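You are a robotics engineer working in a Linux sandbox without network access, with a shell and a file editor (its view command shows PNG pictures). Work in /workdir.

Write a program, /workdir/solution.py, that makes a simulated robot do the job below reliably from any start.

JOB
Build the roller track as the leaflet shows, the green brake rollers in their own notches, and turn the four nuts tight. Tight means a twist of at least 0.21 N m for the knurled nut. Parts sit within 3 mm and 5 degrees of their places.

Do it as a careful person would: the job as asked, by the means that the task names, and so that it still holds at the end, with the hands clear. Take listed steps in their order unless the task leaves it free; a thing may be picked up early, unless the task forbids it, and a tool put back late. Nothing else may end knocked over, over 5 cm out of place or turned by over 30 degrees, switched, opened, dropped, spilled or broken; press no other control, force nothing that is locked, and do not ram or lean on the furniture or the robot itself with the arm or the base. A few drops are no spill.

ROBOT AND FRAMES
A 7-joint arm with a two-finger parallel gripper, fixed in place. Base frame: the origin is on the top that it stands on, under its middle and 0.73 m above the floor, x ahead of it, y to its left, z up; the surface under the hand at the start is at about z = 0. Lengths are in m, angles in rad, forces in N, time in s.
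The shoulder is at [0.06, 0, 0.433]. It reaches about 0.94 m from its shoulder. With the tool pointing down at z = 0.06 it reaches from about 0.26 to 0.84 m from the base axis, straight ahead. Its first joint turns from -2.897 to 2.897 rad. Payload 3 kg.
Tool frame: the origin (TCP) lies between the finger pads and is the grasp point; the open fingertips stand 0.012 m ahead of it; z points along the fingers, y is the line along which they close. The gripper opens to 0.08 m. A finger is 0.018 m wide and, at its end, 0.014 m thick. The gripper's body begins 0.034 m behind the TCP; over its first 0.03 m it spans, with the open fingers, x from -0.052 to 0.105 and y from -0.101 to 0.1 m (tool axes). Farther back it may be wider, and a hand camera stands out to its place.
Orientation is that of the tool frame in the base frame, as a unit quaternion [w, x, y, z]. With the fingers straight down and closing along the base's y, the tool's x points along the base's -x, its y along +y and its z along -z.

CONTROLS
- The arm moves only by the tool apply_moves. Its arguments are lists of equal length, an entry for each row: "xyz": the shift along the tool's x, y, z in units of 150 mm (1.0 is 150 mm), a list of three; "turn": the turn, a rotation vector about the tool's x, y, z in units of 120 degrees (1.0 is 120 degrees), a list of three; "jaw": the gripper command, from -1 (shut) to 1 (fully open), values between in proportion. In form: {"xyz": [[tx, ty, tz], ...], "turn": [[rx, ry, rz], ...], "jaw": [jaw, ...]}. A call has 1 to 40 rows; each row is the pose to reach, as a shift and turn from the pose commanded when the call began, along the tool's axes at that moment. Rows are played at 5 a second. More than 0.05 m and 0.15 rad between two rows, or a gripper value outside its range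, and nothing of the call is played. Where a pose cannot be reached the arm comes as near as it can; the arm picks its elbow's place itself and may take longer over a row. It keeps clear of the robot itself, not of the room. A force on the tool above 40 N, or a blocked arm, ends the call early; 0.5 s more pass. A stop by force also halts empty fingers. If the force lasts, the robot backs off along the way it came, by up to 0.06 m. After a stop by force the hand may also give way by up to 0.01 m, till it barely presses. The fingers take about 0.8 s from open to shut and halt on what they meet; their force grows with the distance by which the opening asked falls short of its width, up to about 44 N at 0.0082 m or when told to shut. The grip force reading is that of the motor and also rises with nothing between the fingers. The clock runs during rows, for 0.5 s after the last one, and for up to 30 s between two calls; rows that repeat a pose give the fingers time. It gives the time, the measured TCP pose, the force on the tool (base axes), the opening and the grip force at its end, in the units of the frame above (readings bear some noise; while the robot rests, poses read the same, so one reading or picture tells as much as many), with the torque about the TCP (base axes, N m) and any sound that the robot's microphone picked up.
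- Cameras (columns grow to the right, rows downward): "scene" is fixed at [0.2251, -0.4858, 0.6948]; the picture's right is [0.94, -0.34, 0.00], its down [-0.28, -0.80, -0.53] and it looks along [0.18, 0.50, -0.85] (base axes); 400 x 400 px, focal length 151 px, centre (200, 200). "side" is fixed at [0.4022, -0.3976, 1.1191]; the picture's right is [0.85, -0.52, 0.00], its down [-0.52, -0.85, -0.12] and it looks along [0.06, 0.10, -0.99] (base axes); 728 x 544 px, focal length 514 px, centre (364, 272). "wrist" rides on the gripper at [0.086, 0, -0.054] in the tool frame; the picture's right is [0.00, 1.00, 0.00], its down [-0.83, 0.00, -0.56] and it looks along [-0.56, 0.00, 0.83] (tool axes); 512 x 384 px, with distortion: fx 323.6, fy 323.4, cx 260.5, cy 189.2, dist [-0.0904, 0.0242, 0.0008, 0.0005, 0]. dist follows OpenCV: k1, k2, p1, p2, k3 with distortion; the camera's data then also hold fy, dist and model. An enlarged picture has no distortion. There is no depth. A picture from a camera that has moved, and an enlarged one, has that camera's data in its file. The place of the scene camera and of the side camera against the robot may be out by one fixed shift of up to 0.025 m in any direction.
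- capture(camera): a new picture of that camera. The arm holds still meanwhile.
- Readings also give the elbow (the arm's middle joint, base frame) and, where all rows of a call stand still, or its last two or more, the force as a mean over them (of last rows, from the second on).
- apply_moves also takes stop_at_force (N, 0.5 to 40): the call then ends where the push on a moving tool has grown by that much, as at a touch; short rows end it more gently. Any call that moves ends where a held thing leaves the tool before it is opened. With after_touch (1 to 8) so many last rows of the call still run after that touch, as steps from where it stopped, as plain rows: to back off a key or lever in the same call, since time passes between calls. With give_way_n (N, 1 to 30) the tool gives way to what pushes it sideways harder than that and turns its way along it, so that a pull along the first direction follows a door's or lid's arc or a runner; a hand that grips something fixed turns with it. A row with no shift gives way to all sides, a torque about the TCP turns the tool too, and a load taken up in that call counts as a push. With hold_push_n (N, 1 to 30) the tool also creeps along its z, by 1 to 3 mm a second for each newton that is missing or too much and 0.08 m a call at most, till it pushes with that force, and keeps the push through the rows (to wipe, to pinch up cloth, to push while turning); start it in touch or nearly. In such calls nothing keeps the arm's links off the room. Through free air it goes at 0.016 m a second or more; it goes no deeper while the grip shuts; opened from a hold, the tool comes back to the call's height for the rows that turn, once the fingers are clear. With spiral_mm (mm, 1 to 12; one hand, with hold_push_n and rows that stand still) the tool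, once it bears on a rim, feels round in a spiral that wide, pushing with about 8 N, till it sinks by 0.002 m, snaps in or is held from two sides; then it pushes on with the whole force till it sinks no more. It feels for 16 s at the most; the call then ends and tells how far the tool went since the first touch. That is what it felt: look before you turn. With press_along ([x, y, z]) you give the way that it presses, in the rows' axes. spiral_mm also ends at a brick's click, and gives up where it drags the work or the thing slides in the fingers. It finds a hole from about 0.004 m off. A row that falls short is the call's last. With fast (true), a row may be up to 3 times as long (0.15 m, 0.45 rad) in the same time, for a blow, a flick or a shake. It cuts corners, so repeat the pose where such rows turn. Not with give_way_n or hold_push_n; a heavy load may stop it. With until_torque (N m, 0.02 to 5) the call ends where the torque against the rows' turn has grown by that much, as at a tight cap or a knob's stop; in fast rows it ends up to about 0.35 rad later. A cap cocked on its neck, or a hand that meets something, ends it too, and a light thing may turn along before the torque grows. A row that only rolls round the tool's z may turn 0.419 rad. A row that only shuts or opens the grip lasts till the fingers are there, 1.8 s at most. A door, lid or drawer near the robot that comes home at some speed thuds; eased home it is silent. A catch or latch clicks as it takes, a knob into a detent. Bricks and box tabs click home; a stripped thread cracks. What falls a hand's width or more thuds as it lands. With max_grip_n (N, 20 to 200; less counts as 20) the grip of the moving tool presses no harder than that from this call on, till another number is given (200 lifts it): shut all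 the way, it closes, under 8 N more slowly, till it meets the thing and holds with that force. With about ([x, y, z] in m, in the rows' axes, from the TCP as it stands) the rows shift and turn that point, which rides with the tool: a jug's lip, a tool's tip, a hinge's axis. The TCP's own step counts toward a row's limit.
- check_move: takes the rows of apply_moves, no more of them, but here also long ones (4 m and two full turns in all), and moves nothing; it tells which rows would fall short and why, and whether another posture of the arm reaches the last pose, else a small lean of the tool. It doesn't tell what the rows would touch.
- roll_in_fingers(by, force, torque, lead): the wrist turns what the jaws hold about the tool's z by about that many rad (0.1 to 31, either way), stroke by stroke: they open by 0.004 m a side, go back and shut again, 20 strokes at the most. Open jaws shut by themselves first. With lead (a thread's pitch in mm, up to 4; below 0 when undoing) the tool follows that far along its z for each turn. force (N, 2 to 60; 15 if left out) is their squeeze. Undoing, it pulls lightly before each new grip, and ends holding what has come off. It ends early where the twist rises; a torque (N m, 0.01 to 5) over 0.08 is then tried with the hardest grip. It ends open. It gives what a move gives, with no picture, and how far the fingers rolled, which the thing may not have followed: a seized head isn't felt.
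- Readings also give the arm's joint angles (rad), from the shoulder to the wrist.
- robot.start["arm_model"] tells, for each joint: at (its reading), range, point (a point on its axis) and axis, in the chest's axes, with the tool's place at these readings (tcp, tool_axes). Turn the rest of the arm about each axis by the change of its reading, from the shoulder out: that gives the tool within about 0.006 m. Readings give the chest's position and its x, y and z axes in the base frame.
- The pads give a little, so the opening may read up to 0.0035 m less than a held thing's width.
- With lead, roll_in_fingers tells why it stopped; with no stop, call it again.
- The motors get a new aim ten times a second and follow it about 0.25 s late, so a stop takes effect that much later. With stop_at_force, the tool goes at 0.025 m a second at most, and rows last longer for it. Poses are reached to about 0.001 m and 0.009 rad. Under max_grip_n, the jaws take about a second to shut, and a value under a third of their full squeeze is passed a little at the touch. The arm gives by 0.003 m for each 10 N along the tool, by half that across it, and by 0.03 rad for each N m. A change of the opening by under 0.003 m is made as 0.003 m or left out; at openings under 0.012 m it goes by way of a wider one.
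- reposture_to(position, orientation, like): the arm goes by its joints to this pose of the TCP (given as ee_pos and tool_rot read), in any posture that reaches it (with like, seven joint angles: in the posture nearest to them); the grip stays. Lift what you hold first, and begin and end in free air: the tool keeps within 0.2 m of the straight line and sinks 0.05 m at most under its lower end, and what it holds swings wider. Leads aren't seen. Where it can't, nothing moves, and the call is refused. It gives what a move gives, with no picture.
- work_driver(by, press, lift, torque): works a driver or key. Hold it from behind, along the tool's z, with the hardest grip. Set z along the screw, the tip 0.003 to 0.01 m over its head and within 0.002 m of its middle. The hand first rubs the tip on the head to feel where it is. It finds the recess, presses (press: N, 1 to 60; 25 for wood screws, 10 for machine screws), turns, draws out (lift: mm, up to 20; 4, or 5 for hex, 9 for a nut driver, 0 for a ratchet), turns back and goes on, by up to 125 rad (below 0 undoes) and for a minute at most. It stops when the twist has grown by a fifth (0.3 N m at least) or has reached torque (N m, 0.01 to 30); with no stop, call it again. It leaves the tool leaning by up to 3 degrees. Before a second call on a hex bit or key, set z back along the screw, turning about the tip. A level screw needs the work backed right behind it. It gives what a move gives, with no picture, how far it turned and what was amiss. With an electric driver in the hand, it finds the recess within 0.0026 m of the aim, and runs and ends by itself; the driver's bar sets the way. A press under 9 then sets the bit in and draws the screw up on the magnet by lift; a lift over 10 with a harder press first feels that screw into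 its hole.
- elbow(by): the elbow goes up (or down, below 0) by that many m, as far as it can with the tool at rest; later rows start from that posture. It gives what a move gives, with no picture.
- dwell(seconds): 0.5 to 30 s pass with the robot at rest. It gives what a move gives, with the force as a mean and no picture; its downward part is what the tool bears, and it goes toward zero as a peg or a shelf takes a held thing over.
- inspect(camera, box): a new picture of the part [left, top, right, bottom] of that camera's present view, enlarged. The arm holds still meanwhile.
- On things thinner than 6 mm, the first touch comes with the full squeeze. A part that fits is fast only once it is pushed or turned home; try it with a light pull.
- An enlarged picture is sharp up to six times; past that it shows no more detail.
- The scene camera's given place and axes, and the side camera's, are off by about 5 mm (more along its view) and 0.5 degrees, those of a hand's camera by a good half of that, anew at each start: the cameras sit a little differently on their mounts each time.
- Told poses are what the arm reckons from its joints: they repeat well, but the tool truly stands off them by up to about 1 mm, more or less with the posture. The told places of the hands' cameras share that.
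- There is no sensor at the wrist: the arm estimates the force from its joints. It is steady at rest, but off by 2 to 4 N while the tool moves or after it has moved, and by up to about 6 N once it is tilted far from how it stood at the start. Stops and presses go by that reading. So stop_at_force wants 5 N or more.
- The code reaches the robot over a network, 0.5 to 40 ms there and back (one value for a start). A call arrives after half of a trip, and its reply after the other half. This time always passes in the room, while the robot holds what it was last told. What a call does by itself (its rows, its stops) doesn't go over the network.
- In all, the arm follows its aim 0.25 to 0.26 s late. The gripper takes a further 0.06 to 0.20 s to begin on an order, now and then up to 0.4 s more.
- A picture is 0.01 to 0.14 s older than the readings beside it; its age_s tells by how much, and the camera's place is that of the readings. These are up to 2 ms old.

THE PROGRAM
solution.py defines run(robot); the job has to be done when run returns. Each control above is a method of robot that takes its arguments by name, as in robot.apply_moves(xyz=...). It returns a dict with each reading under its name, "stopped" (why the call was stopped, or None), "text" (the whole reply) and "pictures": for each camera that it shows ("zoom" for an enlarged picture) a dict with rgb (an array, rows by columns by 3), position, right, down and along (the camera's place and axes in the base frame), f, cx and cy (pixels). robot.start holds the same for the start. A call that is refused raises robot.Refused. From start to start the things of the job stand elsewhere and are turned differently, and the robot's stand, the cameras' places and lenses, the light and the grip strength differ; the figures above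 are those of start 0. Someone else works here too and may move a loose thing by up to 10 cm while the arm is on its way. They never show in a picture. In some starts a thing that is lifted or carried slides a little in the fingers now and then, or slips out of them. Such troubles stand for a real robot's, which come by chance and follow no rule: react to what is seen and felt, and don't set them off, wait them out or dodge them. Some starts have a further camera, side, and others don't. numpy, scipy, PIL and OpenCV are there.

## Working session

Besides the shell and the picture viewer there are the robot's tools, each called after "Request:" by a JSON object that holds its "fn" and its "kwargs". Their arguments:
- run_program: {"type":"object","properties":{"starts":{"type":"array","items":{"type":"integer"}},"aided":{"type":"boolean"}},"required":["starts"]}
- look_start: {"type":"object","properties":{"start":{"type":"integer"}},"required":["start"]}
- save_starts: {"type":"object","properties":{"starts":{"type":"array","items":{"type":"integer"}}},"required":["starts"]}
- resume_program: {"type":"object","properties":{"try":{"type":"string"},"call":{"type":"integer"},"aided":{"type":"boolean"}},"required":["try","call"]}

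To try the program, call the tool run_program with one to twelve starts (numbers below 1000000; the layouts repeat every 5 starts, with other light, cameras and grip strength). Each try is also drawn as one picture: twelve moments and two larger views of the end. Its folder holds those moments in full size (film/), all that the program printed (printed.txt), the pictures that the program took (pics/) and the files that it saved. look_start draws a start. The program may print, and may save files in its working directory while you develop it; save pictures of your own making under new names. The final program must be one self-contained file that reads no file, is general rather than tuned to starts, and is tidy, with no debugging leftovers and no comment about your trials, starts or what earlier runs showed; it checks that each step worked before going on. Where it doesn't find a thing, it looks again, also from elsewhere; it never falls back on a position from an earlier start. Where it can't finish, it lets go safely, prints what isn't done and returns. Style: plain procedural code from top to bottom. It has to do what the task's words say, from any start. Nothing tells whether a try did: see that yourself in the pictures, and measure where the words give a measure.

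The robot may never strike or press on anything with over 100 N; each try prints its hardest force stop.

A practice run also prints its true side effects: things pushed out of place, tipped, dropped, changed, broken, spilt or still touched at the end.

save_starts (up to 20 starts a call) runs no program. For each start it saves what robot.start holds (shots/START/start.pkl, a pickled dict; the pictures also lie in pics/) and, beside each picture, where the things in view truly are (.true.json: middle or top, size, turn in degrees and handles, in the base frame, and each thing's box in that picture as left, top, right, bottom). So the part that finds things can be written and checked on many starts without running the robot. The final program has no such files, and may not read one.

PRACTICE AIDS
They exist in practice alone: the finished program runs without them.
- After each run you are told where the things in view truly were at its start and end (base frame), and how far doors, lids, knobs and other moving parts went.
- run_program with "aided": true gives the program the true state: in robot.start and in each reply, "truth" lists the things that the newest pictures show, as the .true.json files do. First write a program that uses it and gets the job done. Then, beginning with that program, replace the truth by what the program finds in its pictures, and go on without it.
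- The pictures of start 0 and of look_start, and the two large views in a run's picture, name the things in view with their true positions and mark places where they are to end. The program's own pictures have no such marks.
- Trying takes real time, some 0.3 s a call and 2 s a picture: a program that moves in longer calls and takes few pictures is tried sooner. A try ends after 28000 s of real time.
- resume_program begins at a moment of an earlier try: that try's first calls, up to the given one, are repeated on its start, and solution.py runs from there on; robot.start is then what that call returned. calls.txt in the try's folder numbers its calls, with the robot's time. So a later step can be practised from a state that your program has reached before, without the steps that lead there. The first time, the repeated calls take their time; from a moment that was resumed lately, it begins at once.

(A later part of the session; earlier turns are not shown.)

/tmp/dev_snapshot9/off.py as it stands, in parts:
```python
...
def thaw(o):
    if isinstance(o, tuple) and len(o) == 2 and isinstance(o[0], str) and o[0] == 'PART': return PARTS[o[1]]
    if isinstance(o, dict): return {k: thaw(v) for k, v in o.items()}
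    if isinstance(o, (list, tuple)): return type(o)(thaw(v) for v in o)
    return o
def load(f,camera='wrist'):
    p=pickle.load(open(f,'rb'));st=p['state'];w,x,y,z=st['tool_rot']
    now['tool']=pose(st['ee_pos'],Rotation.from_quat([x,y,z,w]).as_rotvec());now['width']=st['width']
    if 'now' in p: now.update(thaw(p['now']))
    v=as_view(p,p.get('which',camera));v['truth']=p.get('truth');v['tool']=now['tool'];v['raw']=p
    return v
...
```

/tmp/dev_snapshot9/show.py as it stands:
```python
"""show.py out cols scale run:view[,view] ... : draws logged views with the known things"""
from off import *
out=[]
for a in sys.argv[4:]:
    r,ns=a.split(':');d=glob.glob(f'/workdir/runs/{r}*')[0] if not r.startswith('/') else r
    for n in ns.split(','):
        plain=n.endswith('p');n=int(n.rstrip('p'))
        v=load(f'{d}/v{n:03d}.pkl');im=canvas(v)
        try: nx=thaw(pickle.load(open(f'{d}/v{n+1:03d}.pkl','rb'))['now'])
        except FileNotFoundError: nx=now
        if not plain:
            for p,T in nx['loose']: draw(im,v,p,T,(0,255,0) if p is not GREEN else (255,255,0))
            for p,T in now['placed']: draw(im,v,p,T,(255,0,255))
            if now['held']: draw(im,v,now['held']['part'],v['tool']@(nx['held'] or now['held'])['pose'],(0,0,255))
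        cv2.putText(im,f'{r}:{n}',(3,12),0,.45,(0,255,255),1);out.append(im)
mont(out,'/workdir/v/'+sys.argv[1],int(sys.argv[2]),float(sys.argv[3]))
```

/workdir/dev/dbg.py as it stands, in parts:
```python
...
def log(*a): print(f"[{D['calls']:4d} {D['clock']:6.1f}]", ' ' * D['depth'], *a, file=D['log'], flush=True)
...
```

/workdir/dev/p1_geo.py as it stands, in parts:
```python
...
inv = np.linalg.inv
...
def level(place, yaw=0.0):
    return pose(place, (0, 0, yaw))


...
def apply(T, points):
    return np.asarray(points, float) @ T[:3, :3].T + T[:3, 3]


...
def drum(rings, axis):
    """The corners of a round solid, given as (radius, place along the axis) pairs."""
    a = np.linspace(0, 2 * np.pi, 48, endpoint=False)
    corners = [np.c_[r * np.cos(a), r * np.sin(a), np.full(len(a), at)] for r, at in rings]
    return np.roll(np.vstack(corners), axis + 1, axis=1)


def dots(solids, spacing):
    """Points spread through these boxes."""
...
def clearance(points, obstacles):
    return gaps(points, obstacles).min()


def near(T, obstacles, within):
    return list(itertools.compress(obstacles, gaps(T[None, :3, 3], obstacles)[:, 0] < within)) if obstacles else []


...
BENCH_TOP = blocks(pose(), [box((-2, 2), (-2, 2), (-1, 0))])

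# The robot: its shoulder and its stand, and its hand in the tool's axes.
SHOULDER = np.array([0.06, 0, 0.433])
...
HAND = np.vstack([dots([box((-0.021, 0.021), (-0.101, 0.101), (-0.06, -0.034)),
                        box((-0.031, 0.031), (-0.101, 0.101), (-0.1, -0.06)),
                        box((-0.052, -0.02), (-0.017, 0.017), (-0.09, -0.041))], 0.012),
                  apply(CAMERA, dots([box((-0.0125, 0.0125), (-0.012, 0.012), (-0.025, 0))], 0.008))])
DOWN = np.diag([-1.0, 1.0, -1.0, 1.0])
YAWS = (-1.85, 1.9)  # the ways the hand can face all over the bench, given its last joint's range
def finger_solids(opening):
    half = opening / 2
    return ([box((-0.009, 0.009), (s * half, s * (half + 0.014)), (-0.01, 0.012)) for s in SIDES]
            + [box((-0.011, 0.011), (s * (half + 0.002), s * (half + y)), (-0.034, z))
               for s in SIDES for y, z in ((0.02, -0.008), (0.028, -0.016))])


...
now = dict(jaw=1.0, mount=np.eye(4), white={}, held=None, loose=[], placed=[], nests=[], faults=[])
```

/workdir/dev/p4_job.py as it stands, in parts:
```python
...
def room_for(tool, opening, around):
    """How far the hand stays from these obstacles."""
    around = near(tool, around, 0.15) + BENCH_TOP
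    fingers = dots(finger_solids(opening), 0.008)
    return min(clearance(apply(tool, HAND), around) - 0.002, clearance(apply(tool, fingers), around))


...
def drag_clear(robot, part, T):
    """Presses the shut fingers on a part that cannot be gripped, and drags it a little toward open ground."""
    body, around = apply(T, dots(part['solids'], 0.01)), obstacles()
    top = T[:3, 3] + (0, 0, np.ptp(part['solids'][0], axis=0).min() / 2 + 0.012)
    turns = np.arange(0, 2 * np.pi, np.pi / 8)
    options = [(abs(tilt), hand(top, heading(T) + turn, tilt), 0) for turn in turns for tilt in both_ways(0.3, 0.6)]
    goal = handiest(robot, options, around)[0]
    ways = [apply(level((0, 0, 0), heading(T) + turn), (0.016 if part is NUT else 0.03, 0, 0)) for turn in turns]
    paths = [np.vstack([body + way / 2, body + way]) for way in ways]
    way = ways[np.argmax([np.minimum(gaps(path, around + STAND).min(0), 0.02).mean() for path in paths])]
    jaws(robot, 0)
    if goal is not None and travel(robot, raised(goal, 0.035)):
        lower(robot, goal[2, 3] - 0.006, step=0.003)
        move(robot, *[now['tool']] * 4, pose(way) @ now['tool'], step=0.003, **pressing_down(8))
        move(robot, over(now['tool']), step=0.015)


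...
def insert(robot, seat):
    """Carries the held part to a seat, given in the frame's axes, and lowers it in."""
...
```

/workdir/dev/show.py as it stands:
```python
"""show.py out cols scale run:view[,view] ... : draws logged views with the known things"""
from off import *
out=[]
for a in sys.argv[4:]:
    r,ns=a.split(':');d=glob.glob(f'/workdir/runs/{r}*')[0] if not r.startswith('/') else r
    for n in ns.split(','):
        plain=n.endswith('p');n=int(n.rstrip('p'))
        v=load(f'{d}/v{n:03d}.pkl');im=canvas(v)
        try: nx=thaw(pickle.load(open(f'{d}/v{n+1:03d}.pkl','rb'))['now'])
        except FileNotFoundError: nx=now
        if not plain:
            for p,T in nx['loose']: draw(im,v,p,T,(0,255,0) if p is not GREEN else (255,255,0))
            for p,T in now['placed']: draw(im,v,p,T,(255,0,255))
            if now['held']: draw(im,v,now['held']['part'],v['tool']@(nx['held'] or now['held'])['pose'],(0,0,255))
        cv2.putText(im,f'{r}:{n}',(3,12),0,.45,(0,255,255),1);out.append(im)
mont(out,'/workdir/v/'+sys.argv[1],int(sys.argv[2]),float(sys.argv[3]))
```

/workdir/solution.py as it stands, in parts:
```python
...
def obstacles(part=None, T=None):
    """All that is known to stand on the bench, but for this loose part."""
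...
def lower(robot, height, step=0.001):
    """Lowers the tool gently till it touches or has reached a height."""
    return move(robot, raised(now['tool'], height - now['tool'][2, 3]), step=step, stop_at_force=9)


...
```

```bash
cd /workdir; cat dev/sub.py; cat dev/off.py | head -40; cp -r dev/old10 /tmp/old10_bak 2>/dev/null; mkdir -p dev/old11; cp dev/p?_*.py dev/old11/
python3 - <<'E'
import re
p='/workdir/dev/p1_geo.py'; s=open(p).read()
old="""DOWN = np.diag("""
new="""WRIST = drum([(radius, -0.172) for radius in (0.1, 0.12, 0.14)], 2)  # its underside, with x toward the shoulder
WRIST = WRIST[WRIST[:, 0] > -0.03]
DOWN = np.diag("""
assert s.count(old)==1
s=s.replace(old,new).replace("# The robot: its shoulder and its stand, and its hand in the tool's axes.","# The robot: its shoulder and its stand, and its hand and wrist in the tool's axes.")
open(p,'w').write(s)
p='/workdir/dev/p4_job.py'; s=open(p).read()
old='''    """How far the hand stays from these obstacles."""
    around = near(tool, around, 0.15) + BENCH_TOP
    fingers = dots(finger_solids(opening), 0.008)
    return min(clearance(apply(tool, HAND), around) - 0.002, clearance(apply(tool, fingers), around))
'''
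new='''    """How far the wrist, the hand and the fingers stay from these obstacles."""
    x, y, _ = apply(inv(tool), SHOULDER)
    wrist = clearance(apply(tool @ level((0, 0, 0), np.arctan2(y, x)), WRIST), around) - 0.012
    around = near(tool, around, 0.15) + BENCH_TOP
    fingers = dots(finger_solids(opening), 0.008)
    return min(wrist, clearance(apply(tool, HAND), around) - 0.002, clearance(apply(tool, fingers), around))
'''
assert s.count(old)==1
s=s.replace(old,new).replace("lower(robot, goal[2, 3] - 0.006, step=0.003)","lower(robot, goal[2, 3] - 0.006, step=0.002)")
open(p,'w').write(s)
E
./build.sh dbg
cat > /tmp/w.py <<'E'
import sys,glob,re,os,pickle
os.makedirs('/tmp/wd',exist_ok=True); os.chdir('/tmp/wd')
sys.path.insert(0,'/workdir')
import solution as S, numpy as np
from scipy.spatial.transform import Rotation as R
res=[]
for d in sorted(glob.glob('/workdir/runs/05[3-7]*')):
    sts=sorted(glob.glob(d+'/s*.state'))
    if not sts or not os.path.exists(d+'/log.txt'): continue
    for l in open(d+'/log.txt'):
        m=re.match(r'\[ *(\d+) .*handiest \[(.*)\]',l)
        if not m: continue
        n=int(m[1]); v=[float(x) for x in m[2].split(',')]
        st=[s for s in sts if int(s[-10:-6])<=n]
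        if not st: continue
        S.now.update(S.thaw(pickle.load(open(st[-1],'rb'))))
        T=np.eye(4); T[:3,:3]=R.from_euler('ZYX',v[3:],degrees=True).as_matrix(); T[:3,3]=np.array(v[:3])/1e3; tool=T@S.DOWN
        x,y,_=S.apply(np.linalg.inv(tool),S.SHOULDER)
        w=S.clearance(S.apply(tool@S.level((0,0,0),np.arctan2(y,x)),S.WRIST),S.obstacles()+S.STAND)-.012
        res.append((round(w*1e3,1),d[-11:],n,v))
res.sort(); print(len(res))
for r in res[:25]: print(r)
E
python3 /tmp/w.py
```

```text
def sub(path, pairs):
    s=open(path).read()
    for a,b in pairs:
        assert s.count(a)==1,(path,a,s.count(a))
        s=s.replace(a,b)
    open(path,'w').write(s)
import sys,pickle,time,glob
sys.path.insert(0,'/workdir/dev')
from mont import mont
for f in ('p1_geo','p2_see','p3_move','p4_job'):
    try: exec(open(f'/workdir/dev/{f}.py').read())
    except FileNotFoundError: pass
np.set_printoptions(precision=4,suppress=True,linewidth=170)
PARTS={p['name']:p for p in (STEEL,GREEN,STOP,RAIL,NUT)}
def thaw(o):
    if isinstance(o, tuple) and len(o) == 2 and isinstance(o[0], str) and o[0] == 'PART': return PARTS[o[1]]
    if isinstance(o, dict): return {k: thaw(v) for k, v in o.items()}
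    if isinstance(o, (list, tuple)): return type(o)(thaw(v) for v in o)
    return o
def load(f,camera='wrist'):
    p=pickle.load(open(f,'rb'));st=p['state'];w,x,y,z=st['tool_rot']
    now['tool']=pose(st['ee_pos'],Rotation.from_quat([x,y,z,w]).as_rotvec());now['width']=st['width']
    if 'now' in p: now.update(thaw(p['now']))
    v=as_view(p,p.get('which',camera));v['truth']=p.get('truth');v['tool']=now['tool'];v['raw']=p
    return v
def canvas(v): return np.ascontiguousarray(np.clip(v['rgb'][...,::-1],0,255).astype(np.uint8))
def draw(im,v,part,T,col=(0,255,0),dots=False):
    for s in part['solids']+[m for m,_ in part['marks']]:
        h=silhouette(v,inv(v['camera'])@T,s)
        if h is not None: cv2.polylines(im,[np.round(h[1]*8).astype(np.int32)],True,col,1,cv2.LINE_AA,3)
    if dots:
        P=edges(v,part,T,3,[])
        for u in P[1][P[3]]: cv2.circle(im,tuple(np.round(u*8).astype(int)),6,(0,0,255),-1,cv2.LINE_AA,3)
    return im
def desc(T): return np.r_[T[:3,3]*1e3,np.degrees(Rotation.from_matrix(T[:3,:3]).as_euler('ZYX'))].round(1)
257
(np.float64(-10.7), '057_start55', 465, [271.2, -410.1, 16.3, 5.6, 45.8, 0.0])
(np.float64(-8.7), '057_start55', 381, [81.2, -401.3, 23.6, 6.4, 45.8, 0.0])
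(np.float64(-7.9), '/055_start5', 927, [271.1, -409.0, 19.2, 5.6, 45.8, 0.0])
(np.float64(-3.8), '/055_start5', 941, [264.4, -408.8, 23.5, 5.1, 45.8, 0.0])
(np.float64(6.2), '057_start55', 403, [80.7, -401.3, 23.4, 6.3, 40.1, 0.0])
(np.float64(16.2), '057_start63', 649, [195.1, -389.8, 18.8, 8.9, 34.4, -0.0])
(np.float64(34.4), '057_start58', 690, [572.1, -415.6, 17.4, 13.3, 34.3, 0.0])
(np.float64(42.2), '057_start60', 423, [873.7, -207.7, 28.5, 90.4, -1.3, -26.4])
(np.float64(42.7), '057_start60', 913, [873.5, -207.8, 28.3, 90.4, -1.3, -26.2])
(np.float64(43.2), '057_start60', 668, [873.8, -207.4, 28.4, 90.3, -1.2, -26.2])
(np.float64(44.1), '057_start60', 987, [873.0, -208.2, 29.9, 90.2, -0.7, -26.4])
(np.float64(44.3), '057_start60', 258, [873.2, -208.0, 29.5, 90.3, -1.1, -26.1])
(np.float64(44.5), '057_start60', 577, [873.2, -208.1, 29.6, 90.2, -0.8, -26.2])
(np.float64(44.6), '057_start64', 184, [873.0, -206.2, 28.6, 89.9, 0.0, -26.4])
(np.float64(44.7), '057_start57', 191, [874.0, -206.4, 28.5, 89.8, 0.1, -26.4])
(np.float64(44.7), '057_start59', 167, [873.4, -207.7, 29.2, 90.1, -0.2, -26.4])
(np.float64(44.9), '057_start56', 189, [873.7, -206.8, 29.2, 90.1, 0.0, -26.4])
(np.float64(44.9), '057_start60', 740, [873.0, -208.2, 29.8, 90.2, -0.8, -26.1])
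(np.float64(45.0), '057_start60', 823, [873.4, -205.7, 28.6, 89.9, 0.0, -26.4])
(np.float64(45.1), '057_start55', 220, [873.0, -207.0, 28.8, 89.9, 0.2, -26.4])
(np.float64(45.1), '057_start58', 188, [874.1, -205.8, 29.1, 90.2, -0.0, -26.4])
(np.float64(45.1), '057_start60', 183, [873.8, -206.1, 28.7, 89.9, 0.0, -26.4])
(np.float64(45.1), '057_start60', 505, [873.2, -206.2, 29.1, 89.9, -0.1, -26.4])
(np.float64(45.1), '057_start63', 186, [874.2, -206.6, 28.9, 90.0, -0.0, -26.4])
(np.float64(45.2), '057_start60', 330, [872.9, -208.1, 29.7, 90.1, -0.6, -26.1])
```

```bash
cd /workdir; ./lg 057_start55 415 500 170 | grep -v "view [0-9]* wrist" | grep -v "\. apply" | head -60
```

```text
[ 417 506.6] <- set_down [338.0,-403.6,11.4,5.7,21.9,0.1]
[ 417 506.6] search (,nut,[338.0,-403.6,11.4,5.7,21.9,0.1])
[ 419 510.1] detect_astray ((view80),nut,[338.0,-403.6,33.0,0.0,0.0,0.0],1.5,0.35)
[ 419 510.1] <- detect_astray ([335.6,-400.7,5.3,-0.0,1.1,-2.0])
[ 419 510.1] examine (,nut,[335.6,-400.7,5.3,-0.0,1.1,-2.0])
[ 425 515.8] detect_astray ((view81,view82,view83),nut,[335.6,-400.7,5.3,-0.0,1.1,-2.0],0.057,0.45)
[ 425 515.8] <- detect_astray ([335.8,-403.4,7.9,180.0,-0.7,-1.3])
[ 425 515.8] <- examine ([335.8,-403.4,7.9,180.0,-0.7,-1.3],(view81,view82,view83))
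[ 425 515.8] <- search ([335.8,-403.4,7.9,180.0,-0.7,-1.3],(view81,view82,view83))
[ 425 515.8] pick (,nut,[335.8,-403.4,7.9,180.0,-0.7,-1.3],(view81,view82,view83))
[ 426 515.8] handiest [335.8,-403.4,14.9,67.4,0.0,0.0] 0.04
[ 428 522.6] fit ((view84),nut,[335.8,-403.4,8.7,180.0,0.0,0.0]) -> ([336.4,-403.6,8.7,180.0,0.0,0.0],0.9304)
[ 435 530.7] <- pick False
[ 436 531.8] locate (,nut,[335.8,-403.4,7.9,180.0,-0.7,-1.3])
[ 438 533.4] stock (view85,(nut)) nut [-20,-379,9,106]; nut [6,-226,9,115]; nut [24,-290,9,138]; nut [312,-404,9,90]
[ 438 533.4] <- locate ([312.1,-404.0,8.7,90.1,0.0,0.0],(view85))
[ 438 533.4] pick (,nut,[312.1,-404.0,8.7,90.1,0.0,0.0],(view85))
[ 439 533.4] handiest [312.1,-404.0,15.7,65.0,0.0,0.0] 0.04
[ 441 535.6] fit ((view86),nut,[312.1,-404.0,8.7,90.1,0.0,0.0]) -> ([314.5,-403.5,8.7,90.1,0.0,0.0],0.5013)
[ 447 542.5] <- pick False
[ 448 543.6] search (,nut,[312.1,-404.0,8.7,90.1,0.0,0.0])
[ 450 545.8] detect_astray ((view87),nut,[312.1,-404.0,33.0,0.0,0.0,0.0],1.5,0.35)
[ 450 545.8] <- detect_astray ([313.6,-397.8,13.6,144.6,83.4,-9.6])
[ 450 545.8] examine (,nut,[313.6,-397.8,13.6,144.6,83.4,-9.6])
[ 456 551.5] detect_astray ((view88,view89,view90),nut,[313.6,-397.8,13.6,144.6,83.4,-9.6],0.057,0.45)
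[ 456 551.5] <- detect_astray ([314.0,-402.6,13.6,169.2,87.0,10.8])
[ 456 551.5] <- examine ([314.0,-402.6,13.6,169.2,87.0,10.8],(view88,view89,view90))
[ 456 551.5] <- search ([314.0,-402.6,13.6,169.2,87.0,10.8],(view88,view89,view90))
[ 456 551.5] pick (,nut,[314.0,-402.6,13.6,169.2,87.0,10.8],(view88,view89,view90))
[ 457 551.5] handiest [314.0,-402.6,21.2,-21.7,-8.6,0.0] 0.04
[ 459 560.5] fit ((view88,view89,view90,view91),nut,[314.0,-402.6,13.6,169.2,87.0,10.8]) -> ([314.2,-402.8,13.1,-177.1,88.6,26.6],0.8453)
[ 464 566.4] <- pick True
[ 464 566.4] set_down ()
[ 465 566.4] handiest [271.2,-410.1,16.3,5.6,45.8,0.0] 0.0372
[ 471 576.5] <- set_down [265.8,-411.1,12.5,5.5,-34.0,0.4]
[ 471 576.5] search (,nut,[265.8,-411.1,12.5,5.5,-34.0,0.4])
[ 473 581.5] . repos 0 {'position': [0.2653,-0.4912,0.2217],'orientation': [0.002,-0.707,0.708,-0.002],'like': [-1.157,np.float64(0.29940208380153766),0,2.279,0.321,0.583
[ 474 581.5] detect_astray ((view92),nut,[265.8,-411.1,33.0,0.0,0.0,0.0],1.5,0.35)
[ 474 581.5] <- detect_astray ([271.7,-406.3,5.9,0.0,-2.0,-0.3])
[ 474 581.5] examine (,nut,[271.7,-406.3,5.9,0.0,-2.0,-0.3])
[ 480 587.9] detect_astray ((view93,view94,view95),nut,[271.7,-406.3,5.9,0.0,-2.0,-0.3],0.057,0.45)
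[ 480 587.9] <- detect_astray ([271.7,-410.0,9.0,118.2,-1.9,-0.9])
[ 480 587.9] <- examine ([271.7,-410.0,9.0,118.2,-1.9,-0.9],(view93,view94,view95))
[ 480 587.9] <- search ([271.7,-410.0,9.0,118.2,-1.9,-0.9],(view93,view94,view95))
[ 480 587.9] pick (,nut,[271.7,-410.0,9.0,118.2,-1.9,-0.9],(view93,view94,view95))
[ 481 587.9] handiest [271.7,-410.0,16.0,67.1,0.0,0.0] 0.04
[ 483 597.2] fit ((view96),nut,[271.7,-410.0,8.7,118.2,0.0,0.0]) -> ([271.8,-409.9,8.7,118.2,0.0,0.0],0.9786)
[ 488 603.3] <- pick True
[ 488 603.3] insert (,[-186.0,-81.0,78.0,0.0,0.0,0.0])
[ 490 605.2] held [289.1,-286.6,98.5,90.0,0.2,0.2] in [0.8,0.0,-7.2,0.0,0.3,0.0]
[ 490 605.2] fit ((view97),frame,[474.6,-205.2,0.0,0.0,0.0,0.0]) -> ([474.6,-205.3,0.0,0.0,0.0,0.0],0.9354)
[ 490 605.2] <- aim [288.6,-287.2,85.2,-90.0,0.3,-180.0]
[ 492 609.5] <- insert True
[ 492 609.5] tighten (,[-186.0,-81.0,71.0,0.0,0.0,0.0])
```

```bash
cd /workdir; ./lg 057_start55 426 447 200 | grep -v "view [0-9]* wrist" | head -40; cd dev; python3 show.py a.png 3 0.8 057_start55:84,85,86 2>&1 | tail -3
```

```text
[ 426 515.8] handiest [335.8,-403.4,14.9,67.4,0.0,0.0] 0.04
[ 427 522.6] . apply 6 [335.8,-403.6,49.7,67.3,0.2,0.1] w 0.0799 F [-0.6,0.9,-0.3] M 0.01 G 0.0 q [-0.4,0.8,-0.4,2.2,1.0,0.3,-2.9] 
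[ 428 522.6] fit ((view84),nut,[335.8,-403.4,8.7,180.0,0.0,0.0]) -> ([336.4,-403.6,8.7,180.0,0.0,0.0],0.9304)
[ 429 523.8] . apply 1 [335.8,-403.6,50.0,67.4,0.1,0.2] w 0.0401 F [-0.7,0.7,-0.2] M 0.03 G 0.1
[ 430 524.5] . apply 1 [336.7,-403.8,45.7,67.4,0.1,0.2] w 0.0401 F [-0.3,-0.3,0.4] M 0.03 G 0.0
[ 431 526.6] . apply 8 s9 [336.3,-403.6,15.7,67.4,0.1,0.2] w 0.0401 F [0.3,0.9,0.9] M 0.09 G 0.1 q [-0.5,0.9,-0.3,2.2,1.1,0.3,-2.9] 
[ 432 527.5] . apply 1 [336.4,-403.8,15.9,67.4,0.3,-0.2] w 0.0274 F [-0.1,0.2,0.8] M 0.04 G 37.4
[ 433 528.7] . apply 2 [336.3,-403.4,48.1,67.4,0.2,-0.1] w 0.0 F [-0.1,0.0,-0.8] M -0.26 G 28.7 q stopped in row 2: the held thing left the tool; the commanded pose is now the measured one 
[ 434 529.8] . apply 1 [336.2,-403.4,48.0,67.4,0.2,-0.1] w 0.0401 F [-0.1,-0.1,-0.8] M -0.27 G 0.0
[ 435 530.7] . apply 1 [336.3,-402.9,83.4,67.4,0.2,-0.1] w 0.0401 F [0.2,0.0,-0.6] M -0.05 G 0.0
[ 435 530.7] <- pick False
[ 436 531.8] . apply 1 [336.4,-403.0,83.3,67.4,0.2,-0.1] w 0.0799 F [0.1,0.0,-0.6] M -0.02 G 0.1
[ 436 531.8] locate (,nut,[335.8,-403.4,7.9,180.0,-0.7,-1.3])
[ 437 533.4] . apply 5 [375.1,-376.7,133.5,90.2,-0.0,0.2] w 0.0799 F [-0.1,-0.1,0.8] M -0.05 G 0.0 q [-0.2,0.5,-0.5,2.4,0.7,0.4,-3.0] 
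[ 438 533.4] stock (view85,(nut)) nut [-20,-379,9,106]; nut [6,-226,9,115]; nut [24,-290,9,138]; nut [312,-404,9,90]
[ 438 533.4] <- locate ([312.1,-404.0,8.7,90.1,0.0,0.0],(view85))
[ 438 533.4] pick (,nut,[312.1,-404.0,8.7,90.1,0.0,0.0],(view85))
[ 439 533.4] handiest [312.1,-404.0,15.7,65.0,0.0,0.0] 0.04
[ 440 535.6] . apply 7 [313.2,-404.4,50.7,65.0,-0.1,-0.1] w 0.0799 F [0.3,0.5,0.3] M 0.02 G 0.1 q [-0.5,0.8,-0.4,2.3,1.0,0.3,-2.9] 
[ 441 535.6] fit ((view86),nut,[312.1,-404.0,8.7,90.1,0.0,0.0]) -> ([314.5,-403.5,8.7,90.1,0.0,0.0],0.5013)
[ 442 536.8] . apply 1 [312.8,-404.2,50.0,65.0,-0.1,-0.1] w 0.0401 F [0.0,0.7,-0.3] M -0.09 G 0.1
[ 443 537.5] . apply 1 [314.9,-403.0,46.7,65.0,-0.1,-0.1] w 0.0401 F [-0.7,0.3,-0.4] M 0.09 G 0.1
[ 444 539.6] . apply 8 s9 [314.1,-403.2,15.1,65.0,-0.1,-0.1] w 0.0401 F [0.0,0.4,0.0] M 0.11 G 0.0 q [-0.5,0.8,-0.3,2.2,1.1,0.3,-3.0] 
[ 445 540.7] . apply 1 [314.1,-403.8,15.4,65.0,-0.2,0.0] w 0.0168 F [-0.3,-0.1,0.0] M -0.01 G 36.9
[ 446 541.8] . apply 1 [314.1,-403.7,15.3,65.0,-0.2,0.0] w 0.0398 F [0.1,0.0,-0.2] M -0.01 G 0.1
[ 447 542.5] . apply 1 [314.1,-403.0,50.4,65.0,-0.1,-0.1] w 0.0398 F [0.5,-0.6,-0.8] M -0.03 G 0.1
[ 447 542.5] <- pick False
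```

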